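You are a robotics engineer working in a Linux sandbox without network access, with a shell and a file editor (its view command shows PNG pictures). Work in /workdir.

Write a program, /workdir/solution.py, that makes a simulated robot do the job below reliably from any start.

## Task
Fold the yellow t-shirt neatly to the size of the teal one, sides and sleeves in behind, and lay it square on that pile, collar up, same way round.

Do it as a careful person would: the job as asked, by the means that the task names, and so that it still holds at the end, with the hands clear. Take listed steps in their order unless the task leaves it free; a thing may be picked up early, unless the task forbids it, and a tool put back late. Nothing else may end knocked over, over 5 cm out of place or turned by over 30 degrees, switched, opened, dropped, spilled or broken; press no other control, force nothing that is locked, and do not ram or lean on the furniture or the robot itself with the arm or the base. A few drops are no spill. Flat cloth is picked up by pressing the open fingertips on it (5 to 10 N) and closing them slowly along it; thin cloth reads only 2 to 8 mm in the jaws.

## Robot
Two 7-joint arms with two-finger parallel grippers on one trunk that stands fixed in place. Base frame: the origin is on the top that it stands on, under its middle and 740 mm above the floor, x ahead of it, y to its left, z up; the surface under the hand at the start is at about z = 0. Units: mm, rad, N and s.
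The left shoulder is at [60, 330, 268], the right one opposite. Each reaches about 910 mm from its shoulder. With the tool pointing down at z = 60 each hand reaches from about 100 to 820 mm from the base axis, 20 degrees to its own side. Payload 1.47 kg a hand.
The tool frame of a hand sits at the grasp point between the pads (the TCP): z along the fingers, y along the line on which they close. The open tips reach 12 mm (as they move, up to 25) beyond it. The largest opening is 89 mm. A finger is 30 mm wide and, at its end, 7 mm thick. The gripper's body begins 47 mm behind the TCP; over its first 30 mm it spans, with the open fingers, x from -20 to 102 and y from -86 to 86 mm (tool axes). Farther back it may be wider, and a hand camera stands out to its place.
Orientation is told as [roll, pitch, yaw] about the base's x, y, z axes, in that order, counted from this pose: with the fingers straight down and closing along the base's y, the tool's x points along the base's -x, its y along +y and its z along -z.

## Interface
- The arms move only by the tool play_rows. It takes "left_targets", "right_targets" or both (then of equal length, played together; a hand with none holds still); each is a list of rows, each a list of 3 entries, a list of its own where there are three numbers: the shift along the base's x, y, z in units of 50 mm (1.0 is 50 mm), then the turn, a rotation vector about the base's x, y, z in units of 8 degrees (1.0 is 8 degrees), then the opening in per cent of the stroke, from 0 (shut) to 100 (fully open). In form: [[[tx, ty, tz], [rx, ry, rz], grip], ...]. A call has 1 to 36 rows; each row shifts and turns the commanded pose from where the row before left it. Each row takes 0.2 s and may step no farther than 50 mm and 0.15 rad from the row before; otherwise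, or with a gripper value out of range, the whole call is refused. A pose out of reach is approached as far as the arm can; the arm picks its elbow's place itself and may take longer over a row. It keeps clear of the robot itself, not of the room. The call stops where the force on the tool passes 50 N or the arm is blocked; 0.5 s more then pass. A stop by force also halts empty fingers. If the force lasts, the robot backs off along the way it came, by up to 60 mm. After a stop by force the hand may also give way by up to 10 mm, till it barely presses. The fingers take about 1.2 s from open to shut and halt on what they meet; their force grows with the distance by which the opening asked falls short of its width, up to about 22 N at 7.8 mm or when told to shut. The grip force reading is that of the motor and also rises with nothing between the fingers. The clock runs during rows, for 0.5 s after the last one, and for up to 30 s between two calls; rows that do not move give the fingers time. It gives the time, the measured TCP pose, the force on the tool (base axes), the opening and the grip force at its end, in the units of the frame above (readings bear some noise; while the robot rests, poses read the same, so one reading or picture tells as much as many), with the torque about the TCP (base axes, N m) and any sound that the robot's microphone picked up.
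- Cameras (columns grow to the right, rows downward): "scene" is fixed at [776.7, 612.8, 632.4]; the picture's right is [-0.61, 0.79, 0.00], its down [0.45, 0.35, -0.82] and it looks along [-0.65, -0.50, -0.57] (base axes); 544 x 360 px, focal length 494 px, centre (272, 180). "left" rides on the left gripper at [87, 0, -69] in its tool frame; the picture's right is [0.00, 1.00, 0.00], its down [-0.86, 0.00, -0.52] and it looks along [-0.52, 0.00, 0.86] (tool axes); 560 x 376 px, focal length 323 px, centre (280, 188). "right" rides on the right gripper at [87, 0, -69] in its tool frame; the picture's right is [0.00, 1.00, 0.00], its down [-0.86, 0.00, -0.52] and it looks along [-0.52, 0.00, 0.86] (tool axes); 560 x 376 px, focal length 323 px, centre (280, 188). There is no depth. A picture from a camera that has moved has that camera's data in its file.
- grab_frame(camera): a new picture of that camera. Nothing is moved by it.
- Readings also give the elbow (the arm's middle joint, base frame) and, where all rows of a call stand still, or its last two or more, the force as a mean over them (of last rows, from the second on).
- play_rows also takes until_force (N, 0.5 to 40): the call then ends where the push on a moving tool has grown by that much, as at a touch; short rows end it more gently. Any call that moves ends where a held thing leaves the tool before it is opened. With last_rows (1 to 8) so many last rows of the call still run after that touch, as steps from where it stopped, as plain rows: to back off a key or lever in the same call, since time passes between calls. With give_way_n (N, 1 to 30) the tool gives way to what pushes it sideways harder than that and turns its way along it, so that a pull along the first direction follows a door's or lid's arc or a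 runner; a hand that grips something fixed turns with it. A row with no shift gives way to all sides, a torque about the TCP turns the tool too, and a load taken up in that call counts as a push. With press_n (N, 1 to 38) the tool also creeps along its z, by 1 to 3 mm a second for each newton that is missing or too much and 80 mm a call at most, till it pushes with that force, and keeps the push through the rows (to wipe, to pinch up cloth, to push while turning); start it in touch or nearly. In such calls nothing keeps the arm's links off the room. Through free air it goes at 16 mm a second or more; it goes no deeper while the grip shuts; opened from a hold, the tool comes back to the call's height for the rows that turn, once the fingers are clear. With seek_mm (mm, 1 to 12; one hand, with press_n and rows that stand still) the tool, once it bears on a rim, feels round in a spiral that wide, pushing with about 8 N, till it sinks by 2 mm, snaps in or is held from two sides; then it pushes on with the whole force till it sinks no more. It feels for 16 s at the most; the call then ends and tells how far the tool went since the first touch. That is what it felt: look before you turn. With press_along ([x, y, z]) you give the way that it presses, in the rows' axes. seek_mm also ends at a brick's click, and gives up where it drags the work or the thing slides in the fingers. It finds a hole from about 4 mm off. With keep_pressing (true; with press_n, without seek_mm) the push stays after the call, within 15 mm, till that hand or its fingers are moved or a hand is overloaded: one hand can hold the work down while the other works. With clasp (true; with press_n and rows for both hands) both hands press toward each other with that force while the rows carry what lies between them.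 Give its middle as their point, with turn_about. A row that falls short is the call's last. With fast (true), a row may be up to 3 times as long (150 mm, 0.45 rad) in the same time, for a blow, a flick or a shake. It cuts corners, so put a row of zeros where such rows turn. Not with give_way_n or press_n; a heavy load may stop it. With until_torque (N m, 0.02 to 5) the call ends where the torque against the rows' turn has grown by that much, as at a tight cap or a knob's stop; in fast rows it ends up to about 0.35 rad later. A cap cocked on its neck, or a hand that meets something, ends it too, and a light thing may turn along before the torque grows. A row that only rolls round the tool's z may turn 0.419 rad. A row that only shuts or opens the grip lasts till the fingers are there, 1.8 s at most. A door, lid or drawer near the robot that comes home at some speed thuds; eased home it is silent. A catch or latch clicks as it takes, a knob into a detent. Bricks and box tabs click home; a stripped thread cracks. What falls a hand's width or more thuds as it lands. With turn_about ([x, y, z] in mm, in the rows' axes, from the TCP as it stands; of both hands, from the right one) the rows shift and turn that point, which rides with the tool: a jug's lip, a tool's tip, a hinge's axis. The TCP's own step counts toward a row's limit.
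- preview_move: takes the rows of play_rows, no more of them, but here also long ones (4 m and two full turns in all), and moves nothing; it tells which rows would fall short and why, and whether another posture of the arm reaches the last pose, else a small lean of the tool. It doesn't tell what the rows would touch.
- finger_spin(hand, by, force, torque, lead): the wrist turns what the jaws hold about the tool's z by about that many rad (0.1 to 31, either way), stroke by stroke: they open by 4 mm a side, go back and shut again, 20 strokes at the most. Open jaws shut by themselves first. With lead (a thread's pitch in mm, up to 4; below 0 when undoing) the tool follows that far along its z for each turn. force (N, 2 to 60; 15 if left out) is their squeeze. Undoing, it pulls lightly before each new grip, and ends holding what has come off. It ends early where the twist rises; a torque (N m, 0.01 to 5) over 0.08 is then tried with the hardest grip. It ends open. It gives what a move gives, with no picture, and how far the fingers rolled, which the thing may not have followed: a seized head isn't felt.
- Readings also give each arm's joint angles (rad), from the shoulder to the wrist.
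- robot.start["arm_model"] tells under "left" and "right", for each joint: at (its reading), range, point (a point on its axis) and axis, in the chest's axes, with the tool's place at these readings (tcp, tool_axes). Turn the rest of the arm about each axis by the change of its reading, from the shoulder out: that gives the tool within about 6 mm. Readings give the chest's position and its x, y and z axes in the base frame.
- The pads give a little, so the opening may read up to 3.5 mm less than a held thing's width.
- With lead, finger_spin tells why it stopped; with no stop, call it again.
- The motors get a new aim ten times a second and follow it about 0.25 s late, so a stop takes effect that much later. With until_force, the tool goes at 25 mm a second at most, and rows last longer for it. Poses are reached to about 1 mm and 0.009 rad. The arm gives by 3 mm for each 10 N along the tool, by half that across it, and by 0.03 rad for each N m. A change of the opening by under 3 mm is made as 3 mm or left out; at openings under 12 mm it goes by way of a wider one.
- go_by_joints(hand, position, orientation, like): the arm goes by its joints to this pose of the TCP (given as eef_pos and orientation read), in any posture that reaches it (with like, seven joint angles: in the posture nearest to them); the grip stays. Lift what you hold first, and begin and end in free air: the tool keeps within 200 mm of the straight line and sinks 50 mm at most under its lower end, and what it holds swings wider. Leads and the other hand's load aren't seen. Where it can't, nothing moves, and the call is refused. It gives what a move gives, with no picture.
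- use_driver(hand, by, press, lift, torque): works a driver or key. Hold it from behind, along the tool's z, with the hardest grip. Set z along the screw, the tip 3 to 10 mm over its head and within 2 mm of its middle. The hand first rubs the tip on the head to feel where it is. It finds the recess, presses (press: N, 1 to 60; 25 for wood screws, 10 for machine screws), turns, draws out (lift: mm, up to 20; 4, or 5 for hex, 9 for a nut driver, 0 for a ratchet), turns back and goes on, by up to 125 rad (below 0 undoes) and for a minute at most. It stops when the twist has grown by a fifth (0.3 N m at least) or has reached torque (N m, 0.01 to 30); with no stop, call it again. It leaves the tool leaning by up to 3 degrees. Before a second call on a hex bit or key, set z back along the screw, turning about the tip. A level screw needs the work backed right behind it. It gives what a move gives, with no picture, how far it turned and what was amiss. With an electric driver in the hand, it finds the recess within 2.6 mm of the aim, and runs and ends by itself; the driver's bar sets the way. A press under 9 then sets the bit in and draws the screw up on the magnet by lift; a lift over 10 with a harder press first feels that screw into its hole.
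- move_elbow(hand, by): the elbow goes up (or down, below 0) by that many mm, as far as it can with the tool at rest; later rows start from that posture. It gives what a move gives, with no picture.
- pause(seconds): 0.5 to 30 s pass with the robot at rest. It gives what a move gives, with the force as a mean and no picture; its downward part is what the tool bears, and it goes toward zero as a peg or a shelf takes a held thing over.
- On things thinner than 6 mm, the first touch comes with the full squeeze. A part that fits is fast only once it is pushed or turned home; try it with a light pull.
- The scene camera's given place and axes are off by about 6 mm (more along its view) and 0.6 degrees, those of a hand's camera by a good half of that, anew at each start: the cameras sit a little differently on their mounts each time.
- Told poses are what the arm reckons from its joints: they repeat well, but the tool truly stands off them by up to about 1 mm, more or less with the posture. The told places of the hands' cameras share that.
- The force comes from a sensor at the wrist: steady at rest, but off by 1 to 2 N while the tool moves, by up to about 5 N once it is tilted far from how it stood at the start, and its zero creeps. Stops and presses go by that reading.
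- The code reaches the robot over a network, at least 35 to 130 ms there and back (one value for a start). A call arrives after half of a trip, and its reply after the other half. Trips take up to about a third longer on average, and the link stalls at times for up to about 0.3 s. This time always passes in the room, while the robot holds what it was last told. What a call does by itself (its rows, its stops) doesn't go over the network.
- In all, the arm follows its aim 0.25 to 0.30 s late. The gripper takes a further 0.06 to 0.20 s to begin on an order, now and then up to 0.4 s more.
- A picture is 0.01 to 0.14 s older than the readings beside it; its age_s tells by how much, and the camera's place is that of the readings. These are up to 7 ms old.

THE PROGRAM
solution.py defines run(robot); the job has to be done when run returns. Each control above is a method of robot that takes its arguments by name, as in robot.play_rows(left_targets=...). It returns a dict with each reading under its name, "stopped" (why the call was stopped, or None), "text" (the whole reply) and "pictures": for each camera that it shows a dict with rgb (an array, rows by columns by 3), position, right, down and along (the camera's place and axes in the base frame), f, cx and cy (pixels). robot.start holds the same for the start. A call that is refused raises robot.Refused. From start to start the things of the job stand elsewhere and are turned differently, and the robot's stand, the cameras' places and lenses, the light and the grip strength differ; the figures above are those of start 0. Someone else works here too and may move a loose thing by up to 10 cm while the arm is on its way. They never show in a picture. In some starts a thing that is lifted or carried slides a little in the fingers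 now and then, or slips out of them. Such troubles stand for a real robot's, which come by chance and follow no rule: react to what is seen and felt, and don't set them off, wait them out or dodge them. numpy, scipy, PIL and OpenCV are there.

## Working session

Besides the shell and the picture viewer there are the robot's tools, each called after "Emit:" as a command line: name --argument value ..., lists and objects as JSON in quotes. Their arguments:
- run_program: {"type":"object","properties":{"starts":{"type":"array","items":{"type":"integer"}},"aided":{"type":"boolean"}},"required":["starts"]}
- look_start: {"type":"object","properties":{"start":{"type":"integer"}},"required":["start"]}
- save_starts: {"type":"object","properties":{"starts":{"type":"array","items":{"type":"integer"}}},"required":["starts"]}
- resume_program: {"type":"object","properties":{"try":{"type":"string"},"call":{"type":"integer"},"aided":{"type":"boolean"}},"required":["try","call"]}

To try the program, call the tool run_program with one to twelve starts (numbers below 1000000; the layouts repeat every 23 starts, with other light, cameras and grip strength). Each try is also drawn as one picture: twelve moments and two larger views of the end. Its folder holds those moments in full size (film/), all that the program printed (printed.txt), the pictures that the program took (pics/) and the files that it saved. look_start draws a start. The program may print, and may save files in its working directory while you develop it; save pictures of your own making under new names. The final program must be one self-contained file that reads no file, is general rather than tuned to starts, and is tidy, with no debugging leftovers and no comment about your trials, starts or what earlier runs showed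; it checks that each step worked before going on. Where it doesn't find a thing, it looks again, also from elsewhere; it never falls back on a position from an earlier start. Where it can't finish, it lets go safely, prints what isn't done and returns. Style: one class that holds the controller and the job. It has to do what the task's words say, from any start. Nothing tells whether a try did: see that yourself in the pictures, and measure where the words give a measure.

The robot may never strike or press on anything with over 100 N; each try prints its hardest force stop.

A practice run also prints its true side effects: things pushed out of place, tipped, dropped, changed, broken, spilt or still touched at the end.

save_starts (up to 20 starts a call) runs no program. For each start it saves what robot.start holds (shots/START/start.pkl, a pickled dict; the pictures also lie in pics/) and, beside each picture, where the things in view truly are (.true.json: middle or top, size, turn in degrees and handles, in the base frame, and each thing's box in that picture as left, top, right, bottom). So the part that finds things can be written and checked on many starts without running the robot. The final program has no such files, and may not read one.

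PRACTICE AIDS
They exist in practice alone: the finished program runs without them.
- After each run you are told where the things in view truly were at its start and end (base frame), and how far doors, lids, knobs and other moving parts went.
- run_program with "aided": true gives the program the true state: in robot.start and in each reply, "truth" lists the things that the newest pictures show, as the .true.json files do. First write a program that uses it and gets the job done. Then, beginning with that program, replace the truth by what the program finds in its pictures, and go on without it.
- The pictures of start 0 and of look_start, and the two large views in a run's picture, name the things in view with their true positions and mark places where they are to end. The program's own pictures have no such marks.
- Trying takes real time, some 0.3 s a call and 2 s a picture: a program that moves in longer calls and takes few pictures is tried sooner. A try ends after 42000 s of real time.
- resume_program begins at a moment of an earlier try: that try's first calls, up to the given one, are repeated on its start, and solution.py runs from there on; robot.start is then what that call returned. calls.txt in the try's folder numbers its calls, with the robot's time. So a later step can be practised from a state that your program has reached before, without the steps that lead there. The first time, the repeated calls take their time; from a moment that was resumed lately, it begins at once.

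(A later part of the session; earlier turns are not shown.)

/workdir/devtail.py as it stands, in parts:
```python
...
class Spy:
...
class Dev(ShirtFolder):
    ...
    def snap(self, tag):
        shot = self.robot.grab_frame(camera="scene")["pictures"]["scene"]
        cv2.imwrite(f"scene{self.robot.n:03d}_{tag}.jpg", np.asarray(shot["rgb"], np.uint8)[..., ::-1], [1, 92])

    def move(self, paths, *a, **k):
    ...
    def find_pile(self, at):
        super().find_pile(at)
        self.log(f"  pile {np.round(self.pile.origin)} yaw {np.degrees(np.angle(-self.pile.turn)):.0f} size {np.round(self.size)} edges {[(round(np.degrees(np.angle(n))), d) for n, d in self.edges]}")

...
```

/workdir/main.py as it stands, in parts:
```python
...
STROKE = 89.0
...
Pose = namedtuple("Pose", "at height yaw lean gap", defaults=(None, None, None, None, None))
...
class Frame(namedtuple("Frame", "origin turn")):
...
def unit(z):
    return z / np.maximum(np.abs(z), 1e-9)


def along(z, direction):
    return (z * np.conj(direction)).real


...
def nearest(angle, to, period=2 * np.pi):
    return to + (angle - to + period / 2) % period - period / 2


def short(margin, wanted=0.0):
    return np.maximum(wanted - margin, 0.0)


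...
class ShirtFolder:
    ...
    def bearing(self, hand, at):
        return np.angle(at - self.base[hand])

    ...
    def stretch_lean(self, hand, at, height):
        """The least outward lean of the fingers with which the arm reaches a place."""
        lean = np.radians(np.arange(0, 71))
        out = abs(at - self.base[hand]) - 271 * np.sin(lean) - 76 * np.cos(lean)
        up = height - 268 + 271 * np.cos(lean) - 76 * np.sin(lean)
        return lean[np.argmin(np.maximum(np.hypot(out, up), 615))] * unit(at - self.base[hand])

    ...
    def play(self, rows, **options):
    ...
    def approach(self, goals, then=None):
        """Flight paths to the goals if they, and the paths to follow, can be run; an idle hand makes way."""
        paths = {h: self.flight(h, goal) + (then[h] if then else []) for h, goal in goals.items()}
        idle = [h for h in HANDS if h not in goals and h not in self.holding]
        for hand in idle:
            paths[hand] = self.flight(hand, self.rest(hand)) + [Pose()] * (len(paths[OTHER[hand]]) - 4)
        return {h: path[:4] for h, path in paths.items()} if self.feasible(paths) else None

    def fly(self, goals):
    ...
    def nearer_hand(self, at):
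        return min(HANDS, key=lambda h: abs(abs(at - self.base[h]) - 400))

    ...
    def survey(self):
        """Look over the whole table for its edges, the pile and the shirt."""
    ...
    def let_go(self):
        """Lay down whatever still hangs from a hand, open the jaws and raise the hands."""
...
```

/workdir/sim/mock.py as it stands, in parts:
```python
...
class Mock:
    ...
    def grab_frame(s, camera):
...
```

```bash
cd /workdir
cat > t011.py <<'E'

class Push(Dev):
    def truth(self, tag):
        hand = self.nearer_hand(self.pile.origin)
        self.find_pile(self.pile.origin)
        r = self.robot.grab_frame(camera=hand)
        for t in r.get("truth") or []:
            if "yellow" not in t["name"]:
                self.log("TRUTH", tag, {k: v for k, v in t.items() if k != "box"})

    def shove(self, direction, distance, lean=0.0, oblique=0.0, twist=0.0, height=5.0):
        k = max(range(4), key=lambda k: along(self.pile.turn * 1j ** k, np.exp(1j * np.radians(direction))))
        way = self.pile.turn * 1j ** k
        half = (self.size.imag if k % 2 else self.size.real) / 2
        shift = way * distance * np.exp(1j * np.radians(oblique))
        hand = self.nearer_hand(self.pile.origin + shift / 2 - way * half)
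        for camera in (-1, 1):
            path = []
            for share, back in ((0, 28), (0, 0), (.25, 0), (.5, 0), (.75, 0), (1, 0), (1, 30)):
                w = way * np.exp(1j * np.radians(twist) * share)
                at = self.pile.origin + shift * share - w * (half + 15 + back)
                tilt = np.radians(lean) * w
                need = self.stretch_lean(hand, at, height)
                if abs(need) > 0 and along(need, w) < 0:
                    tilt = -w * abs(need) / -along(unit(need), w)
                elif abs(need) > abs(tilt):
                    tilt = w * abs(need) / along(unit(need), w)
                if share == 0 and back:
                    at -= w * 45 * short(along(tilt, w))
                path.append(Pose(at, height - 12 + 15 * abs(tilt), nearest(np.angle(camera * w), path[-1].yaw if path else self.bearing(hand, at)), tilt, STROKE))
            if max(abs(p.yaw - self.bearing(hand, p.at)) for p in path) > 2.9:
                continue
            top = path[0]._replace(height=90.0)
            flight = self.approach({hand: top}, {hand: path})
            if not flight:
                continue
            self.log("SHOVE", hand, direction, distance, lean, oblique, twist, "camera", camera, "lean", np.degrees(abs(path[1].lean)), "goal", np.round(self.pile.origin + shift))
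            self.move(flight)
            self.move({hand: path[:1]}, step=30.0)
            self.move({hand: path[1:3]}, step=14.0)
            self.snap("push")
            self.move({hand: path[3:6]}, step=14.0)
            self.snap("push")
            self.move({hand: [path[6], path[6]._replace(height=100.0, lean=None)]}, step=30.0)
            self.pile = Frame(self.pile.origin + shift, self.pile.turn)
            self.truth("shove")
            return
        self.log("SHOVE impossible", direction)

    def drag(self, shift, twist, force):
        hand = self.nearer_hand(self.pile.origin)
        at = self.pile.origin
        yaw = self.bearing(hand, at)
        self.fly({hand: Pose(at, 100.0, yaw, None, STROKE)})
        self.move({hand: [Pose(height=36.0)]})
        for _ in range(3):
            self.play({hand: [[[0, 0, 0], [0, 0, 0], 100]] * 4}, press_n=force)
        self.log("DRAG", shift, twist, force)
        self.play({hand: [[[shift.real / 500, shift.imag / 500, 0], [0, 0, twist / 80], 100]] * 10}, press_n=force)
        self.snap("drag")
        self.move({hand: [Pose(height=100.0)]})
        self.truth("drag")

    def nip(self):
        hand = self.nearer_hand(self.pile.origin)
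        at = self.pile.origin
        self.fly({hand: Pose(at, 100.0, self.bearing(hand, at), None, 60.0)})
        self.move({hand: [Pose(height=42.0)]})
        self.play({hand: [[[0, 0, 0], [0, 0, 0], 67]] * 6}, press_n=7)
        self.play({hand: [[[0, 0, 0], [0, 0, 0], g] for g in (55, 44, 33, 22, 11, 0, 0, 0)]}, press_n=7)
        self.move({hand: [Pose(height=70.0)]})
        self.snap("nip")
        self.move({hand: [Pose(gap=STROKE)]}, dwell=3)
        self.truth("nip")

    def run(self):
        self.survey()
        self.truth("start")
        for name, *a in self.TODO:
            try:
                getattr(self, name)(*a)
            except Hitch as h:
                self.log("HITCH", h)
                self.let_go()


TODO = {18: [("shove", 100, 150), ("shove", -80, 100, 20), ("drag", 80j, 0, 8), ("drag", -60j, 30, 4)],
        13: [("shove", -150, 80), ("shove", 30, 80, 20), ("shove", 120, 150, 20), ("shove", -60, 150, 20)],
        4: [("shove", 180, 80), ("shove", 0, 80, 20), ("shove", -90, 150, 0, 0, 0), ("shove", 90, 150, 20)],
        14: [("shove", 70, 80, 0, 20), ("shove", 160, 200, 0, -20), ("shove", -20, 200, 20, 20)],
        11: [("shove", 180, 250, 0, 0, 30), ("shove", 30, 200, 20, 0, -30), ("nip",)],
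        0: [("shove", 0, 220), ("shove", 180, 220, 20), ("drag", 100, 0, 15), ("drag", -50, -40, 8)],
        7: [("shove", 17, 220, 20), ("shove", 107, 200, 20), ("shove", -73, 200), ("shove", -163, 200)],
        10: [("shove", -132, 70), ("shove", 138, 200, 20, -30), ("shove", -42, 150, 20, 0, 20)]}


def run(robot):
    file = open("log.txt", "w")
    log = lambda *a: print(*a, file=file, flush=True)
    job = Push(Spy(robot, log))
    job.log = log
    job.TODO = TODO[int(os.getcwd().split("start")[-1].split("_")[0])]
    try:
        job.run()
    except Exception as e:
        log(traceback.format_exc())
        print("EXC", repr(e)[:100])
E
cat main.py devtail.py t011.py > solution.py; cat mm.sh m.sh; sed -n 68,260p sim/mock.py
```

```text
#!/bin/bash
# mm.sh "[starts]" "kw" : mock run with a time limit
timeout 560 /workdir/m.sh "$1" "film=False,$2" 2>&1 | cut -c1-330
#!/bin/bash
export OMP_NUM_THREADS=1 OPENBLAS_NUM_THREADS=1
cat /workdir/main.py /workdir/devtail.py > /workdir/dev.py; cd /workdir/sim && python3 mock.py "$@"
            x, y, a, face = flat; a = np.radians(a); v = np.array([np.cos(a), np.sin(a)]); u = np.array([v[1], -v[0]]) * face
            c.X[:, :2] = [x, y] + np.outer(c.uv[:, 0], u) + np.outer(c.uv[:, 1] - 218, v); c.X[:, 2] = 2.1
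        s.start = s.reply(None); s.start['arm_model'] = s.model
    def heap(s, at):
        c = s.c; f = f'/tmp/heap{s.rng.integers(40)}.npy'; turn = s.rng.uniform(0, 6.28)
        if not os.path.exists(f):
            r = np.random.default_rng(int(f[9:-4])); O = c.O; c.O = np.array([[0, 0, 1, 0, 3000, 3000, -50, 50, 3, .5]], float)
            c.X[:, :2] = c.uv; c.X[:, 2] = 2
            for rep in range(2):
                k = r.integers(c.n); c.W[k] = 0; x0 = c.X[k].copy(); d = r.normal(0, 30, 2)
                for j in range(260): c.G[k] = x0 + [*(d * np.sin(j / 14)), np.interp(j, [0, 110, 140, 260], [0, 540, 540, 70]), 0]; c.step()
                c.W[k] = 1
                for j in range(40): c.step()
            np.save(f, c.X); c.O = O
        X = np.load(f); X[:, :2] -= (X[:, :2].min(0) + X[:, :2].max(0)) / 2
        for k in range(300):
            Y = X.copy(); Y[:, :3] = X[:, :3] @ rv([0, 0, turn + k]).T; Y[:, :2] += at + s.rng.normal(0, k / 2, 2); P = Y[:, :2]
            on = (abs((P - s.pile) @ s.pu) < 97) & (abs((P - s.pile) @ s.pv) < 117)
            if not on.any() and min(np.linalg.norm(P - o, axis=1).min() for o in ((0, 0), (60, 330), (60, -330))) > 66: break
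        c.X[:] = Y; c.U[:] = 0
        for j in range(25): c.step()
    def surface(s, p):
        d = p[:2] - s.pile
        if abs(d @ s.pu) < 97 and abs(d @ s.pv) < 117: return 42.
        d = p[:2] - s.tc
        return 0. if abs(d @ s.tu) < s.th[0] and abs(d @ s.tv) < s.th[1] else -740.
    def tips(s, h):
        w = s.w[h] / 2 + 3.5
        return [s.p[h] + s.R[h] @ [0, k * w, tipz(s.w[h])] for k in (-1, 1)]
    def under(s, h, tip):
        y = s.R[h][:2, 1] / (np.linalg.norm(s.R[h][:2, 1]) + 1e-9); d = s.c.X[:, :2] - tip[:2]
        return np.nonzero((abs(d @ y) < 6.5) & (abs(d @ [-y[1], y[0]]) < 17) & (s.c.X[:, 2] < tip[2] + 45) & (s.c.X[:, 2] > tip[2] - 45))[0]
    def depth(s, h):
        T = s.tips(h); lean = 15 * abs(s.R[h][2, 0])
        if min(t[2] for t in T) > 85: return [-50, -50]
        return [s.surface(t) + (len(s.under(h, t)) / 3.5 * 1.5 if s.held[h] is None else 3) - t[2] + lean for t in T]
    def tick(s, kw):
        c = s.c; s.t += .02; c.W[:] = 1; c.A[:, :3] = (0, 0, -9810); stop = None
        for h in HANDS:
            p, R = s.aim[h]; s.p[h] = s.p[h] + (p - s.p[h]) * .22; s.R[h] = rv(lg(R @ s.R[h].T) * .22) @ s.R[h]
            want = s.g[h] * .89; w0 = s.w[h]; s.w[h] += np.clip(want - w0, -1.48, 1.48)
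            D = s.depth(h); dep = max(D); s.force[h] = np.array([0, 0, max(dep, 0) * 3.3])
            if kw.get('press_n') and h in kw['hands']:
                dz = np.clip((dep * 3.3 - kw['press_n']) * .04, -.35, .6); s.aim[h][0][2] += dz; s.p[h][2] += dz
            if s.force[h][2] > 50: stop = f'the force on the {h} tool passed 50 N'
            L = (c.X[:, :3] - s.p[h]) @ s.R[h]; tz = tipz(s.w[h])
            if s.held[h] is not None:
                ids, loc, hw = s.held[h]; s.w[h] = max(s.w[h], hw)
                if s.w[h] > hw + 5: s.held[h] = None
                elif s.slips and s.p[h][2] > 80 and s.rng.random() < s.slips * .02:
                    s.held[h] = None; s.w[h] = 0; stop = f'the held thing left the {h} tool'; s.warn.append(f'{s.t:.0f} slip')
                else: c.W[ids] = 0; c.G[ids, :3] = s.p[h] + loc @ s.R[h].T + [0, 0, max(dep, 0)]; s.awake = 1.
                continue
            T = s.tips(h)
            if dep > .3:
                if s.stuck[h] is None:
                    s.stuck[h] = [(i, c.X[i, :3] - t * [1, 1, 0]) for t in T for i in [s.under(h, t)]]
                for (i, off), t, d in zip(s.stuck[h], T, D):
                    if d > -3 and len(i):
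                        z0 = s.surface(t) + 2; off[:, 2] -= np.minimum((off[:, 2] - z0).clip(0) * .05, 1) * (off[:, 2].max() - z0 > len(i) / 3.5 * 4)
                        c.W[i] = 0; c.G[i, :3] = t * [1, 1, 0] + off; s.awake = 1.
            else: s.stuck[h] = None
            if s.w[h] < w0 or (want < 2 and s.w[h] > 0):
                jaw = (abs(L[:, 0]) < 17) & (abs(L[:, 1]) < w0 / 2 + 2) & (L[:, 2] > -30) & (L[:, 2] < tz + 10) & (c.W > 0)
                if s.w[h] < 6 and dep > 0: jaw |= (c.W == 0) & (np.linalg.norm(L - [0, 0, tz], axis=1) < 20)
                if jaw.any():
                    s.awake = 1.; c.A[jaw, 2] = 90000 if dep > -2 else -9810; lim = max(s.w[h] / 2, 2)
                    c.X[jaw, :3] += np.outer(L[jaw, 1].clip(-lim, lim) - L[jaw, 1], s.R[h][:, 1])
                    hw = 5 + min(jaw.sum(), 40) * .35
                    if s.w[h] < hw:
                        ids = np.nonzero(jaw | ((c.W == 0) & (np.linalg.norm(L - [0, 0, tz], axis=1) < 24)))[0]
                        s.held[h] = (ids, (c.X[ids, :3] - s.p[h] - [0, 0, max(dep, 0)]) @ s.R[h], hw); s.stuck[h] = None; s.w[h] = hw
        if all(s.held[h] is not None for h in HANDS):
            a, b = s.held['left'][0], s.held['right'][0]
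            over = (np.linalg.norm(c.X[a][:, None] - c.X[b], axis=2) - np.linalg.norm(c.uv[a][:, None] - c.uv[b], axis=2)).max()
            d = s.p['left'] - s.p['right']; d /= np.linalg.norm(d); F = max(over + 8, 0) * .35
            s.force['left'] -= d * F; s.force['right'] += d * F
            if over > 45: s.held['left'] = None; s.w['left'] = 0; stop = 'the held thing left the left tool'; s.warn.append(f'{s.t:.0f} torn out')
        if s.awake > 0:
            c.step(); s.active += .02; s.awake = .6 if abs(c.U).max() > 60 and s.awake < .6 else s.awake - .02
            if s.awake <= 0: c.U[:] = 0
        if s.awake > 0 and round(s.t / .02) % 40 == 0 and s.out: s.snap()
        return stop
    def check(s, rows, kw, long=False):
        json.dumps([rows, kw]); n = {len(v) for v in rows.values()}
        if len(n) != 1 or not 1 <= min(n) <= 36: raise s.Refused('rows')
        k = 3 if kw.get('fast') else 1
        for h, v in rows.items():
            for d, w, g in v:
                if not 0 <= g <= 100 or not np.isfinite(d + w).all(): raise s.Refused('grip')
                if not long and (np.linalg.norm(d) > k + 1e-9 or np.linalg.norm(w) * 8 > k * 8.59): raise s.Refused('row too long')
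        if long and max(sum(np.linalg.norm(r[0]) for r in v) for v in rows.values()) > 80: raise s.Refused('over 4 m')
        return min(n)
    def trouble(s, q, miss):
        for h in HANDS:
            if h in miss and (miss[h][0] > 3 or miss[h][1] > .03): return f'{h}: stretched or joint at its end {np.round(q[h], 2).tolist()} short by {miss[h][0]:.0f} mm'
        B = {h: s.arm[h].balls(q[h], s.w[h]) for h in HANDS}
        if gap(B['left'], B['right']) < 12: return 'the arm would meet the other arm'
        for h in HANDS:
            if gap(B[h][5:], MAST) < 12: return f"{h}: the arm would meet the robot's body"
            if gap(B[h][-10:], B[h][:5]) < 12: return f"{h}: the arm would meet its own base"
    def preview_move(s, left_targets=None, right_targets=None):
        rows = {h: v for h, v in zip(HANDS, (left_targets, right_targets)) if v is not None}; n = s.check(rows, {}, True); s.previews += 1
        q = dict(s.q); aim = {h: (s.p[h], s.R[h]) for h in HANDS}; s.t += .1
        for k in range(n):
            m = int(max(max(np.linalg.norm(v[k][0]) / 1.5, np.linalg.norm(v[k][1]) / 3) for v in rows.values())) + 1
            for j in range(m):
                miss = {}
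                for h, v in rows.items():
                    aim[h] = (aim[h][0] + np.array(v[k][0]) * 50 / m, rv(np.radians(v[k][1]) * 8 / m) @ aim[h][1]); q[h], *miss[h] = s.arm[h].ik(q[h], *aim[h])
                t = s.trouble(q, miss)
                if t: return dict(text=f'would fall short: row {k + 1} ({t})', stopped=None)
        return dict(text='every row is in reach', stopped=None)
    def play_rows(s, left_targets=None, right_targets=None, **kw):
        rows = {h: v for h, v in zip(HANDS, (left_targets, right_targets)) if v is not None}; n = s.check(rows, kw); kw['hands'] = list(rows); stop = None
        f0 = {h: s.force[h].copy() for h in HANDS}
        for k in range(n):
            q, miss, goal = dict(s.q), {}, {}
            for h, v in rows.items():
                goal[h] = (np.array(v[k][0]) * 50., np.radians(v[k][1]) * 8)
                q[h], *miss[h] = s.arm[h].ik(q[h], s.aim[h][0] + goal[h][0], rv(goal[h][1]) @ s.aim[h][1])
            t = s.trouble(q, miss)
            if t: s.warn.append(f'{s.t:.0f} {t} {np.round(s.p["left"])} {np.round(s.p["right"])}'); stop = 'blocked: ' + t; break
            s.q = q; m = 10; far = max(np.linalg.norm(g[0]) for g in goal.values())
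            if kw.get('until_force'): m = max(10, int(far / .5))
            if far == 0 and not any(g[1].any() for g in goal.values()):
                m = max(10, int(max(abs(v[k][2] - s.g[h]) * .89 for h, v in rows.items()) / 1.48))
            for h, v in rows.items(): s.g[h] = v[k][2]
            for j in range(m):
                for h in rows: s.aim[h] = (s.aim[h][0] + goal[h][0] / m, rv(goal[h][1] / m) @ s.aim[h][1])
                stop = s.tick(kw)
                if kw.get('until_force') and not stop:
                    for h in rows:
                        if goal[h][0].any() and np.linalg.norm(s.force[h] - f0[h]) > kw['until_force']:
                            stop = f'stopped in row {k + 1} ({h} hand): the force on the tool changed by as much as asked'
                if stop: break
            if stop:
                if '50 N' in stop: s.warn.append(f'{s.t:.0f} {stop}')
                for h in rows: s.aim[h] = (s.p[h] + [0, 0, 15 * ('50 N' in stop)], s.R[h])
                break
        for j in range(25): s.tick(kw)
        return s.reply(stop)
    def move_elbow(s, hand, by): return s.pause(.5)
    def pause(s, seconds):
        for j in range(int(seconds / .02)): s.tick({})
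        return s.reply(None)
    def reply(s, stop):
        s.calls += 1; r = dict(stopped=stop, text=stop or '', time=round(s.t, 1), pictures={})
        for h in HANDS:
            r[h + '_eef_pos'] = np.round(s.p[h], 1).tolist(); r[h + '_orientation'] = np.round(Rot.from_matrix(s.R[h] @ DOWN).as_euler('xyz'), 3).tolist()
            r[h + '_contact_force'] = np.round(s.force[h], 1).tolist(); r[h + '_gripper_width'] = round(float(s.w[h] * (.7 if s.held[h] else 1)), 1)
            r[h + '_grasp_force'] = 20. if s.g[h] < 3 else 0.; r[h + '_joint angles'] = np.round(s.q[h], 3).tolist()
        return r
    def render(s, cam, size, skip=None):
        w, hh = size; u, v = np.meshgrid(np.arange(w) + .5, np.arange(hh) + .5)
        d = (cam['along'] + ((u - cam['cx']) / cam['f'])[..., None] * cam['right'] + ((v - cam['cy']) / cam['f'])[..., None] * cam['down']).astype(np.float32)
        dz = np.minimum(d[..., 2], -1e-3); Z = -cam['position'][2] / dz; P = cam['position'][:2] + d[..., :2] * Z[..., None] - s.tc
        a, b = P @ s.tu, P @ s.tv; on = (abs(a) < s.th[0]) & (abs(b) < s.th[1])
        im = np.where(on[..., None], np.float32([205, 158, 100]) * (1 + WOOD[(a + 500).astype(int) % 1000, (b + 1000).astype(int) % 2000])[..., None], np.float32([140, 105, 58])); Z = np.where(on, Z, 1e8)
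        V, T, C = [], [], []
        def box(c, R, half, col): T.append(BOXT + 8 * len(V)); V.append(c + (BOXV * half) @ R.T); C.extend([np.array(col) * k for k in np.repeat([.8, .85, .7, .75, .9, 1], 2)])
        def rod(a, b, r, col):
            z = (b - a) / np.linalg.norm(b - a); x = cross(z, np.array([.01, 1, .02])); x /= np.linalg.norm(x)
            for q in np.linspace(a, b, 7)[1::2]: box(q, np.c_[x, cross(z, x), z], (r, r, np.linalg.norm(b - a) / 6), col)
        Rp = np.array([[*s.pu, 0], [*s.pv, 0], [0, 0, 1]]).T
        box(np.r_[s.pile + s.pv * 8, 10], Rp, (94, 108, 10), (200, 195, 180)); box(np.r_[s.pile + s.pv * 10, 31], Rp, (94, 104, 10.9), (35, 115, 100)); box(np.r_[s.pile - s.pv * 100, 31], Rp, (52, 14, 10.9), (35, 115, 100))
        rod(np.array([0, 0, 0.]), np.array([0, 0, 90.]), 42, (60, 60, 65)); rod(np.array([10, 0, 90.]), np.array([-50, 0, 700.]), 16, (70, 70, 85))
        for h in HANDS:
            x, R, Pj, A = s.arm[h].fk(s.q[h]); x, R = s.p[h], s.R[h]
            for a_, b_, r in ((Pj[0] * [1, 1, 0], Pj[0], 48), (Pj[0], Pj[3], 42), (Pj[3], Pj[5], 36), (Pj[5], Pj[6], 36)) + (() if h == skip else ((Pj[6], x - R[:, 2] * 60, 38),)): skip == 'arms' or rod(a_, b_, r, (225, 215, 195))
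            for k in (-1, 1) * int(skip != 'arms' or x[2] < s.c.X[:, 2].max() + 120): box(x + R @ [0, k * (s.w[h] / 2 + 4), tipz(s.w[h]) - 32], R, (15, 4, 32), (25, 23, 22))
            if h != skip != 'arms': box(x + R @ [87, 0, -75], R, (14, 18, 14), (25, 23, 22))
        Zb, ID, _ = CL.draw(cam, np.vstack(V), np.vstack(T), size); m = Zb < Z; im[m] = np.array(C)[ID[m]]; Z = np.minimum(Z, Zb)
        m &= (ID == 22) | (ID == 23); Q = cam['position'][:2] + d[m][:, :2] * Zb[m][:, None] - s.pile
        im[m] = CL.TEX[2, (Q @ s.pv + 114).astype(int).clip(0, 449), (Q @ s.pu + 260).astype(int).clip(0, 519)]
        Zc, m, col = CL.shade(s.c, cam, size); k = Zc[m] < Z[m]; m[m] = k; im[m] = col[k]
        return im
    def grab_frame(s, camera):
        s.t += .1
        if camera == 'scene': cam = dict(s.scene); size = (544, 360)
        else:
            R = s.R[camera]; size = (560, 376)
            cam = dict(position=s.p[camera] + R @ [87, 0, -69], right=R[:, 1].copy(), down=R @ [-.857, 0, -.515], along=R @ [-.515, 0, .857], f=323., cx=280., cy=188.)
        E, t, gain = s.err[camera]; true = dict(cam, position=cam['position'] + t, **{k: E @ cam[k] for k in ('right', 'down', 'along')})
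        im = cv2.GaussianBlur(s.render(true, size, camera), (0, 0), .7) * gain + s.rng.normal(0, 2, (size[1], size[0], 3))
        cam['rgb'] = im.clip(0, 255).astype(np.uint8); r = s.reply(None); r['pictures'] = {camera: cam}
        cv2.imwrite(f'pic{s.t:05.0f}{camera[0]}.jpg', cam['rgb'][..., ::-1])
        return r
    def snap(s):
        al = np.array([-.62, 0, -.785]); m = s.c.X[:, :3].mean(0) * [.5, .7, 0] + [170, 0, 90]
        cam = dict(position=m - al * 1300, along=al, right=np.array([0, 1., 0]), down=cross(al, np.array([0, 1., 0])), f=390., cx=130., cy=100.)
        im = s.render(cam, (260, 200)).clip(0, 255).astype(np.uint8); cv2.putText(im, f'{s.t:.0f}', (2, 12), 0, .45, (255, 255, 255), 1); s.film.append(im)
    def verdict(s):
```

Emit:
run_program --starts '[18,13,4,14,11,0,7,10]' --aided true

```text
start 18: the program ran to its end; ended at 80 s after 69 calls; force stops 0; side effects: tee pile was pushed out of place; picture: runs/011_start18/film.png
truly, at the start (base frame, mm): yellow t-shirt middle [494.0, -40.0, 26.0], its own corners (two of the hem, then the upper outer ends) [[476.0, -35.0, 1.0], [516.0, -89.0, 1.0], [541.0, -122.0, 5.0], [421.0, 26.0, 1.0]], the middle of its top edge [507.0, -154.0, 1.0], 24% lying open; folded teal t-shirt middle [511.0, 227.0, 31.0], turned 103.0 degrees; folded white t-shirt middle [509.0, 229.0, 10.0], turned 100.0 degrees
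truly, at the end (base frame, mm): yellow t-shirt middle [494.0, -40.0, 26.0], its own corners (two of the hem, then the upper outer ends) [[476.0, -35.0, 1.0], [516.0, -89.0, 1.0], [541.0, -122.0, 5.0], [421.0, 26.0, 1.0]], the middle of its top edge [507.0, -154.0, 1.0], 24% lying open; folded teal t-shirt middle [505.0, 319.0, 31.0], turned 131.0 degrees; folded white t-shirt middle [507.0, 322.0, 10.0], turned 131.0 degrees

start 13: the program ran to its end; ended at 74 s after 57 calls; force stops 0; side effects: tee pile was pushed out of place; picture: runs/011_start13/film.png
truly, at the start (base frame, mm): yellow t-shirt middle [498.0, 171.0, 26.0], its own corners (two of the hem, then the upper outer ends) [[488.0, 186.0, 1.0], [481.0, 120.0, 1.0], [477.0, 78.0, 5.0], [488.0, 269.0, 1.0]], the middle of its top edge [430.0, 78.0, 1.0], 24% lying open
truly, at the end (base frame, mm): yellow t-shirt middle [570.0, 215.0, 23.0], its own corners (two of the hem, then the upper outer ends) [[558.0, 229.0, 1.0], [553.0, 164.0, 1.0], [548.0, 122.0, 6.0], [545.0, 313.0, 1.0]], the middle of its top edge [504.0, 124.0, 2.0], 24% lying open; folded teal t-shirt middle [832.0, 186.0, 31.0], turned 34.0 degrees; folded white t-shirt middle [837.0, 197.0, 10.0], turned 34.0 degrees

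start 4: the program ran to its end; ended at 93 s after 75 calls; force stops 0; side effects: tee pile was pushed out of place; picture: runs/011_start4/film.png
truly, at the start (base frame, mm): yellow t-shirt middle [464.0, -140.0, 26.0], its own corners (two of the hem, then the upper outer ends) [[476.0, -125.0, 1.0], [410.0, -138.0, 1.0], [369.0, -146.0, 5.0], [555.0, -102.0, 1.0]], the middle of its top edge [355.0, -101.0, 1.0], 24% lying open
truly, at the end (base frame, mm): yellow t-shirt middle [546.0, -144.0, 22.0], its own corners (two of the hem, then the upper outer ends) [[556.0, -127.0, 1.0], [494.0, -151.0, 1.0], [454.0, -165.0, 5.0], [630.0, -85.0, 1.0]], the middle of its top edge [438.0, -126.0, 2.0], 24% lying open

start 14: the program ran to its end; ended at 84 s after 63 calls; force stops 0; side effects: tee pile was pushed out of place; picture: runs/011_start14/film.png
truly, at the start (base frame, mm): yellow t-shirt middle [407.0, 448.0, 26.0], its own corners (two of the hem, then the upper outer ends) [[390.0, 458.0, 1.0], [413.0, 395.0, 1.0], [429.0, 356.0, 5.0], [355.0, 532.0, 1.0]], the middle of its top edge [387.0, 335.0, 1.0], 24% lying open; folded teal t-shirt middle [443.0, 637.0, 31.0], turned 72.0 degrees; folded white t-shirt middle [448.0, 643.0, 10.0], turned 69.0 degrees
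truly, at the end (base frame, mm): yellow t-shirt middle [394.0, 530.0, 21.0], its own corners (two of the hem, then the upper outer ends) [[375.0, 533.0, 1.0], [402.0, 476.0, 1.0], [418.0, 437.0, 5.0], [342.0, 620.0, 1.0]], the middle of its top edge [381.0, 419.0, 2.0], 24% lying open; folded teal t-shirt middle [480.0, 853.0, 31.0], turned 84.0 degrees

start 11: the program ran to its end; ended at 77 s after 55 calls; force stops 0; side effects: tee pile was pushed out of place; picture: runs/011_start11/film.png
truly, at the start (base frame, mm): yellow t-shirt middle [298.0, 454.0, 26.0], its own corners (two of the hem, then the upper outer ends) [[284.0, 467.0, 1.0], [293.0, 400.0, 1.0], [299.0, 359.0, 5.0], [266.0, 547.0, 1.0]], the middle of its top edge [253.0, 348.0, 1.0], 24% lying open; folded teal t-shirt middle [393.0, 777.0, 31.0], turned 86.0 degrees; folded white t-shirt middle [395.0, 790.0, 10.0], turned 83.0 degrees
truly, at the end (base frame, mm): yellow t-shirt middle [298.0, 454.0, 26.0], its own corners (two of the hem, then the upper outer ends) [[284.0, 467.0, 1.0], [293.0, 400.0, 1.0], [299.0, 359.0, 5.0], [266.0, 547.0, 1.0]], the middle of its top edge [253.0, 348.0, 1.0], 24% lying open; folded teal t-shirt middle [316.0, 872.0, 31.0], turned 93.0 degrees; folded white t-shirt middle [309.0, 881.0, 10.0], turned 92.0 degrees

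start 0: the program ran to its end; ended at 86 s after 69 calls; force stops 0; side effects: tee pile was pushed out of place; picture: runs/011_start0/film.png
truly, at the start (base frame, mm): yellow t-shirt middle [306.0, 346.0, 26.0], its own corners (two of the hem, then the upper outer ends) [[287.0, 344.0, 1.0], [342.0, 306.0, 1.0], [377.0, 283.0, 5.0], [215.0, 384.0, 1.0]], the middle of its top edge [355.0, 241.0, 1.0], 24% lying open; folded teal t-shirt middle [184.0, 638.0, 31.0], turned 84.0 degrees; folded white t-shirt middle [187.0, 651.0, 10.0], turned 82.0 degrees
truly, at the end (base frame, mm): yellow t-shirt middle [306.0, 346.0, 26.0], its own corners (two of the hem, then the upper outer ends) [[287.0, 344.0, 1.0], [342.0, 306.0, 1.0], [377.0, 283.0, 5.0], [215.0, 384.0, 1.0]], the middle of its top edge [355.0, 241.0, 1.0], 24% lying open; folded teal t-shirt middle [259.0, 646.0, 31.0], turned 48.0 degrees; folded white t-shirt middle [262.0, 651.0, 10.0], turned 47.0 degrees

start 7: the program ran to its end; ended at 109 s after 85 calls; force stops 0; side effects: tee pile tipped; tee pile tipped; tee pile on the floor; tee pile on the floor; tee pile was pushed out of place; tee pile was pushed out of place; picture: runs/011_start7/film.png
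truly, at the start (base frame, mm): yellow t-shirt middle [217.0, -10.0, 26.0], its own corners (two of the hem, then the upper outer ends) [[213.0, 8.0, 1.0], [184.0, -52.0, 1.0], [166.0, -91.0, 5.0], [241.0, 85.0, 1.0]], the middle of its top edge [122.0, -75.0, 1.0], 24% lying open; folded teal t-shirt middle [394.0, 234.0, 31.0], turned 17.0 degrees; folded white t-shirt middle [400.0, 230.0, 10.0], turned 15.0 degrees
truly, at the end (base frame, mm): yellow t-shirt middle [217.0, -10.0, 26.0], its own corners (two of the hem, then the upper outer ends) [[213.0, 8.0, 1.0], [184.0, -52.0, 1.0], [166.0, -91.0, 5.0], [241.0, 85.0, 1.0]], the middle of its top edge [122.0, -75.0, 1.0], 24% lying open

start 10: the program ran to its end; ended at 68 s after 55 calls; force stops 0; side effects: tee pile was pushed out of place; picture: runs/011_start10/film.png
truly, at the start (base frame, mm): yellow t-shirt middle [514.0, 243.0, 26.0], its own corners (two of the hem, then the upper outer ends) [[507.0, 261.0, 1.0], [488.0, 196.0, 1.0], [477.0, 156.0, 5.0], [522.0, 342.0, 1.0]], the middle of its top edge [430.0, 164.0, 1.0], 24% lying open; folded teal t-shirt middle [758.0, 391.0, 31.0], turned 48.0 degrees; folded white t-shirt middle [763.0, 396.0, 10.0], turned 45.0 degrees
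truly, at the end (base frame, mm): yellow t-shirt middle [514.0, 243.0, 26.0], its own corners (two of the hem, then the upper outer ends) [[507.0, 261.0, 1.0], [488.0, 197.0, 1.0], [477.0, 156.0, 5.0], [522.0, 342.0, 1.0]], the middle of its top edge [430.0, 164.0, 1.0], 24% lying open; folded teal t-shirt middle [741.0, 439.0, 31.0], turned 92.0 degrees; folded white t-shirt middle [740.0, 450.0, 10.0], turned 87.0 degrees
```

```bash
cd /workdir && for s in 18 13 4 14 11 0 7 10; do echo "== $s"; grep -v "find_pile\|survey\|^  pile" runs/011_start$s/log.txt | grep -v "shove/shove n=\(1\|2\)[0-9] .*F\[0, 0, 0\]" | sed -e "s/'name': 'folded //; s/ t-shirt', 'centre'//" | cut -c1-170 | grep "TRUTH\|SHOVE\|DRAG\|HITCH\|STOP\|preview"; done
```

```text
== 18
TRUTH start {teal: [511.0, 227.0, 31.0], 'size': [189.0, 229.0, 21.0], 'yaw': 103.0, 'tilt': 0, 'foot_top_z': [21.0, 42.0]}
TRUTH start {white: [509.0, 229.0, 10.0], 'size': [189.0, 229.0, 21.0], 'yaw': 100.0, 'tilt': 0, 'foot_top_z': [-2.0, 22.0]}
SHOVE left 100 150 0.0 0.0 0.0 camera -1 lean 0.0 goal (476+377j)
TRUTH shove {teal: [476.0, 374.0, 31.0], 'size': [189.0, 229.0, 21.0], 'yaw': 101.0, 'tilt': 0, 'foot_top_z': [21.0, 42.0]}
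TRUTH shove {white: [474.0, 370.0, 10.0], 'size': [189.0, 229.0, 21.0], 'yaw': 101.0, 'tilt': 0, 'foot_top_z': [-2.0, 22.0]}
SHOVE left -80 100 20 0.0 0.0 camera -1 lean 20.0 goal (500+282j)
TRUTH shove {teal: [503.0, 293.0, 31.0], 'size': [189.0, 229.0, 21.0], 'yaw': 106.0, 'tilt': 0, 'foot_top_z': [21.0, 42.0]}
TRUTH shove {white: [501.0, 289.0, 10.0], 'size': [189.0, 229.0, 21.0], 'yaw': 106.0, 'tilt': 0, 'foot_top_z': [-2.0, 22.0]}
DRAG 80j 0 8
TRUTH drag {teal: [505.0, 370.0, 31.0], 'size': [189.0, 229.0, 21.0], 'yaw': 105.0, 'tilt': 0, 'foot_top_z': [21.0, 42.0]}
TRUTH drag {white: [503.0, 367.0, 10.0], 'size': [189.0, 229.0, 21.0], 'yaw': 106.0, 'tilt': 0, 'foot_top_z': [-2.0, 22.0]}
DRAG (-0-60j) 30 4
TRUTH drag {teal: [505.0, 319.0, 31.0], 'size': [189.0, 229.0, 21.0], 'yaw': 131.0, 'tilt': 0, 'foot_top_z': [21.0, 42.0]}
TRUTH drag {white: [507.0, 322.0, 10.0], 'size': [189.0, 229.0, 21.0], 'yaw': 131.0, 'tilt': 0, 'foot_top_z': [-2.0, 22.0]}
== 13
TRUTH start {teal: [777.0, 331.0, 31.0], 'size': [189.0, 229.0, 21.0], 'yaw': 26.0, 'tilt': 0, 'foot_top_z': [21.0, 42.0]}
TRUTH start {white: [784.0, 332.0, 10.0], 'size': [189.0, 229.0, 21.0], 'yaw': 24.0, 'tilt': 0, 'foot_top_z': [-2.0, 22.0]}
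SHOVE left -150 80 0.0 0.0 0.0 camera -1 lean 33.94788832926777 goal (706+290j)
TRUTH shove {teal: [694.0, 278.0, 31.0], 'size': [189.0, 229.0, 21.0], 'yaw': 32.0, 'tilt': 0, 'foot_top_z': [21.0, 42.0]}
TRUTH shove {white: [708.0, 287.0, 10.0], 'size': [189.0, 229.0, 21.0], 'yaw': 29.0, 'tilt': 0, 'foot_top_z': [-2.0, 22.0]}
SHOVE left 30 80 20 0.0 0.0 camera -1 lean 20.0 goal (762+316j)
TRUTH shove {teal: [753.0, 311.0, 31.0], 'size': [189.0, 229.0, 21.0], 'yaw': 31.0, 'tilt': 0, 'foot_top_z': [21.0, 42.0]}
TRUTH shove {white: [756.0, 317.0, 10.0], 'size': [189.0, 229.0, 21.0], 'yaw': 31.0, 'tilt': 0, 'foot_top_z': [-2.0, 22.0]}
  #44 preview shove/approach/feasible: left hand would fall short: row 10 (row 10: the arm is stretched; short by 6.0 mm and 0.105 rad; another posture of the arm reaches
  #45 preview shove/approach/feasible: left hand would fall short: row 10 (row 10: the arm is stretched; short by 6.0 mm and 0.105 rad; another posture of the arm reaches
SHOVE impossible 120
SHOVE left -60 150 20 0.0 0.0 camera -1 lean 20.0 goal (833+179j)
TRUTH shove {teal: [832.0, 186.0, 31.0], 'size': [189.0, 229.0, 21.0], 'yaw': 34.0, 'tilt': 0, 'foot_top_z': [21.0, 42.0]}
TRUTH shove {white: [837.0, 197.0, 10.0], 'size': [189.0, 229.0, 21.0], 'yaw': 34.0, 'tilt': 0, 'foot_top_z': [-2.0, 22.0]}
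== 4
TRUTH start {teal: [743.0, -192.0, 31.0], 'size': [189.0, 229.0, 21.0], 'yaw': 1.0, 'tilt': 0, 'foot_top_z': [21.0, 42.0]}
TRUTH start {white: [752.0, -193.0, 10.0], 'size': [189.0, 229.0, 21.0], 'yaw': -2.0, 'tilt': 0, 'foot_top_z': [-2.0, 22.0]}
SHOVE right 180 80 0.0 0.0 0.0 camera -1 lean 26.29251308389861 goal (660-198j)
TRUTH shove {teal: [648.0, -203.0, 31.0], 'size': [189.0, 229.0, 21.0], 'yaw': 6.0, 'tilt': 0, 'foot_top_z': [21.0, 42.0]}
TRUTH shove {white: [656.0, -199.0, 10.0], 'size': [189.0, 229.0, 21.0], 'yaw': 3.0, 'tilt': 0, 'foot_top_z': [-2.0, 22.0]}
SHOVE right 0 80 20 0.0 0.0 camera 1 lean 20.0 goal (724-196j)
TRUTH shove {teal: [723.0, -209.0, 31.0], 'size': [189.0, 229.0, 21.0], 'yaw': -6.0, 'tilt': 0, 'foot_top_z': [21.0, 42.0]}
TRUTH shove {white: [736.0, -209.0, 10.0], 'size': [189.0, 229.0, 21.0], 'yaw': -9.0, 'tilt': 0, 'foot_top_z': [-2.0, 22.0]}
SHOVE right -90 150 0 0 0 camera -1 lean 11.50326432886215 goal (703-362j)
TRUTH shove {teal: [712.0, -369.0, 31.0], 'size': [189.0, 229.0, 21.0], 'yaw': -7.0, 'tilt': 0, 'foot_top_z': [21.0, 42.0]}
TRUTH shove {white: [725.0, -349.0, -18.0], 'size': [189.0, 229.0, 21.0], 'yaw': -10.0, 'tilt': 0, 'foot_top_z': [-64.0, 27.0]}
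SHOVE right 90 150 20 0.0 0.0 camera -1 lean 20.0 goal (719-213j)
  #69 [964|83.0] shove n=5 R[699, -365, 74] F[0, 0, 0] w88.8/0 STOP stopped in row 4 (right hand): the held thing left the tool; the commanded pose is now the measured on
HITCH stopped in row 4 (right hand): the held thing left the tool; the commanded pose is now the measured one
== 14
TRUTH start {teal: [443.0, 637.0, 31.0], 'size': [189.0, 229.0, 21.0], 'yaw': 72.0, 'tilt': 0, 'foot_top_z': [21.0, 42.0]}
TRUTH start {white: [448.0, 643.0, 10.0], 'size': [189.0, 229.0, 21.0], 'yaw': 69.0, 'tilt': 0, 'foot_top_z': [-2.0, 22.0]}
SHOVE left 70 80 0 20 0.0 camera -1 lean 0.0 goal (438+715j)
  #27 [775|34.6] shove n=6 L[395, 584, 100] F[0, 0, 0] w88.8/0 STOP stopped in row 6 (left hand): the held thing left the tool; the commanded pose is now the measured one
HITCH stopped in row 6 (left hand): the held thing left the tool; the commanded pose is now the measured one
SHOVE left 160 200 0 -20 0.0 camera -1 lean 0.0 goal (283+755j)
TRUTH shove {teal: [288.0, 802.0, 31.0], 'size': [189.0, 229.0, 21.0], 'yaw': 80.0, 'tilt': 0, 'foot_top_z': [21.0, 42.0]}
TRUTH shove {white: [291.0, 815.0, 10.0], 'size': [189.0, 229.0, 21.0], 'yaw': 78.0, 'tilt': 0, 'foot_top_z': [-2.0, 22.0]}
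SHOVE left -20 200 20 20 0.0 camera -1 lean 20.000000000000004 goal (484+843j)
TRUTH shove {teal: [480.0, 853.0, 31.0], 'size': [189.0, 229.0, 21.0], 'yaw': 84.0, 'tilt': 0, 'foot_top_z': [21.0, 42.0]}
== 11
TRUTH start {teal: [393.0, 777.0, 31.0], 'size': [189.0, 229.0, 21.0], 'yaw': 86.0, 'tilt': 0, 'foot_top_z': [21.0, 42.0]}
TRUTH start {white: [395.0, 790.0, 10.0], 'size': [189.0, 229.0, 21.0], 'yaw': 83.0, 'tilt': 0, 'foot_top_z': [-2.0, 22.0]}
SHOVE left 180 250 0 0 30 camera -1 lean 0.0 goal (146+797j)
TRUTH shove {teal: [149.0, 781.0, 31.0], 'size': [189.0, 229.0, 21.0], 'yaw': 120.0, 'tilt': 0, 'foot_top_z': [21.0, 42.0]}
TRUTH shove {white: [144.0, 792.0, 10.0], 'size': [189.0, 229.0, 21.0], 'yaw': 117.0, 'tilt': 0, 'foot_top_z': [-2.0, 22.0]}
SHOVE left 30 200 20 0 -30 camera -1 lean 20.0 goal (320+890j)
TRUTH shove {teal: [316.0, 872.0, 31.0], 'size': [189.0, 229.0, 21.0], 'yaw': 93.0, 'tilt': 0, 'foot_top_z': [21.0, 42.0]}
TRUTH shove {white: [309.0, 881.0, 10.0], 'size': [189.0, 229.0, 21.0], 'yaw': 92.0, 'tilt': 0, 'foot_top_z': [-2.0, 22.0]}
  #49 [384|69.7] nip n=1 L[318, 874, 90] F[0, 0, 0] w0.0/23 STOP stopped in row 1 (left hand): the held thing left the tool; the commanded pose is now the measured one
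HITCH stopped in row 1 (left hand): the held thing left the tool; the commanded pose is now the measured one
== 0
TRUTH start {teal: [184.0, 638.0, 31.0], 'size': [189.0, 229.0, 21.0], 'yaw': 84.0, 'tilt': 0, 'foot_top_z': [21.0, 42.0]}
TRUTH start {white: [187.0, 651.0, 10.0], 'size': [189.0, 229.0, 21.0], 'yaw': 82.0, 'tilt': 0, 'foot_top_z': [-2.0, 22.0]}
SHOVE left 0 220 0.0 0.0 0.0 camera -1 lean 0.0 goal (408+614j)
TRUTH shove {teal: [410.0, 618.0, 31.0], 'size': [189.0, 229.0, 21.0], 'yaw': 83.0, 'tilt': 0, 'foot_top_z': [21.0, 42.0]}
TRUTH shove {white: [405.0, 635.0, 10.0], 'size': [189.0, 229.0, 21.0], 'yaw': 80.0, 'tilt': 0, 'foot_top_z': [-2.0, 22.0]}
SHOVE left 180 220 20 0.0 0.0 camera -1 lean 20.0 goal (196+641j)
TRUTH shove {teal: [207.0, 642.0, 31.0], 'size': [189.0, 229.0, 21.0], 'yaw': 86.0, 'tilt': 0, 'foot_top_z': [21.0, 42.0]}
TRUTH shove {white: [203.0, 653.0, 10.0], 'size': [189.0, 229.0, 21.0], 'yaw': 84.0, 'tilt': 0, 'foot_top_z': [-2.0, 22.0]}
DRAG 100 0 15
TRUTH drag {teal: [303.0, 645.0, 31.0], 'size': [189.0, 229.0, 21.0], 'yaw': 86.0, 'tilt': 0, 'foot_top_z': [21.0, 42.0]}
TRUTH drag {white: [299.0, 656.0, 10.0], 'size': [189.0, 229.0, 21.0], 'yaw': 84.0, 'tilt': 0, 'foot_top_z': [-2.0, 22.0]}
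DRAG -50 -40 8
TRUTH drag {teal: [259.0, 646.0, 31.0], 'size': [189.0, 229.0, 21.0], 'yaw': 48.0, 'tilt': 0, 'foot_top_z': [21.0, 42.0]}
TRUTH drag {white: [262.0, 651.0, 10.0], 'size': [189.0, 229.0, 21.0], 'yaw': 47.0, 'tilt': 0, 'foot_top_z': [-2.0, 22.0]}
== 7
TRUTH start {teal: [394.0, 234.0, 31.0], 'size': [189.0, 229.0, 21.0], 'yaw': 17.0, 'tilt': 0, 'foot_top_z': [21.0, 42.0]}
TRUTH start {white: [400.0, 230.0, 10.0], 'size': [189.0, 229.0, 21.0], 'yaw': 15.0, 'tilt': 0, 'foot_top_z': [-2.0, 22.0]}
SHOVE left 17 220 20 0.0 0.0 camera -1 lean 20.0 goal (605+297j)
TRUTH shove {teal: [596.0, 293.0, 31.0], 'size': [189.0, 229.0, 21.0], 'yaw': 15.0, 'tilt': 0, 'foot_top_z': [21.0, 42.0]}
TRUTH shove {white: [596.0, 289.0, -17.0], 'size': [189.0, 229.0, 21.0], 'yaw': 14.0, 'tilt': 0, 'foot_top_z': [-70.0, 36.0]}
SHOVE left 107 200 20 0.0 0.0 camera -1 lean 20.0 goal (541+484j)
SHOVE left -73 200 0.0 0.0 0.0 camera -1 lean 0.0 goal (596+292j)
SHOVE left -163 200 0.0 0.0 0.0 camera -1 lean 0.0 goal (404+236j)
== 10
TRUTH start {teal: [758.0, 391.0, 31.0], 'size': [189.0, 229.0, 21.0], 'yaw': 48.0, 'tilt': 0, 'foot_top_z': [21.0, 42.0]}
TRUTH start {white: [763.0, 396.0, 10.0], 'size': [189.0, 229.0, 21.0], 'yaw': 45.0, 'tilt': 0, 'foot_top_z': [-2.0, 22.0]}
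SHOVE left -132 70 0.0 0.0 0.0 camera -1 lean 30.457070558396804 goal (718+341j)
TRUTH shove {teal: [713.0, 327.0, 31.0], 'size': [189.0, 229.0, 21.0], 'yaw': 53.0, 'tilt': 0, 'foot_top_z': [21.0, 42.0]}
TRUTH shove {white: [716.0, 336.0, 10.0], 'size': [189.0, 229.0, 21.0], 'yaw': 50.0, 'tilt': 0, 'foot_top_z': [-2.0, 22.0]}
SHOVE left 138 200 20 -30 0.0 camera -1 lean 20.94544383365214 goal (639+512j)
TRUTH shove {teal: [603.0, 480.0, 31.0], 'size': [189.0, 229.0, 21.0], 'yaw': 71.0, 'tilt': 0, 'foot_top_z': [21.0, 42.0]}
TRUTH shove {white: [614.0, 492.0, 10.0], 'size': [189.0, 229.0, 21.0], 'yaw': 69.0, 'tilt': 0, 'foot_top_z': [-2.0, 22.0]}
SHOVE left -42 150 20 0 20 camera 1 lean 20.0 goal (751+437j)
TRUTH shove {teal: [741.0, 439.0, 31.0], 'size': [189.0, 229.0, 21.0], 'yaw': 92.0, 'tilt': 0, 'foot_top_z': [21.0, 42.0]}
TRUTH shove {white: [740.0, 450.0, 10.0], 'size': [189.0, 229.0, 21.0], 'yaw': 87.0, 'tilt': 0, 'foot_top_z': [-2.0, 22.0]}
```

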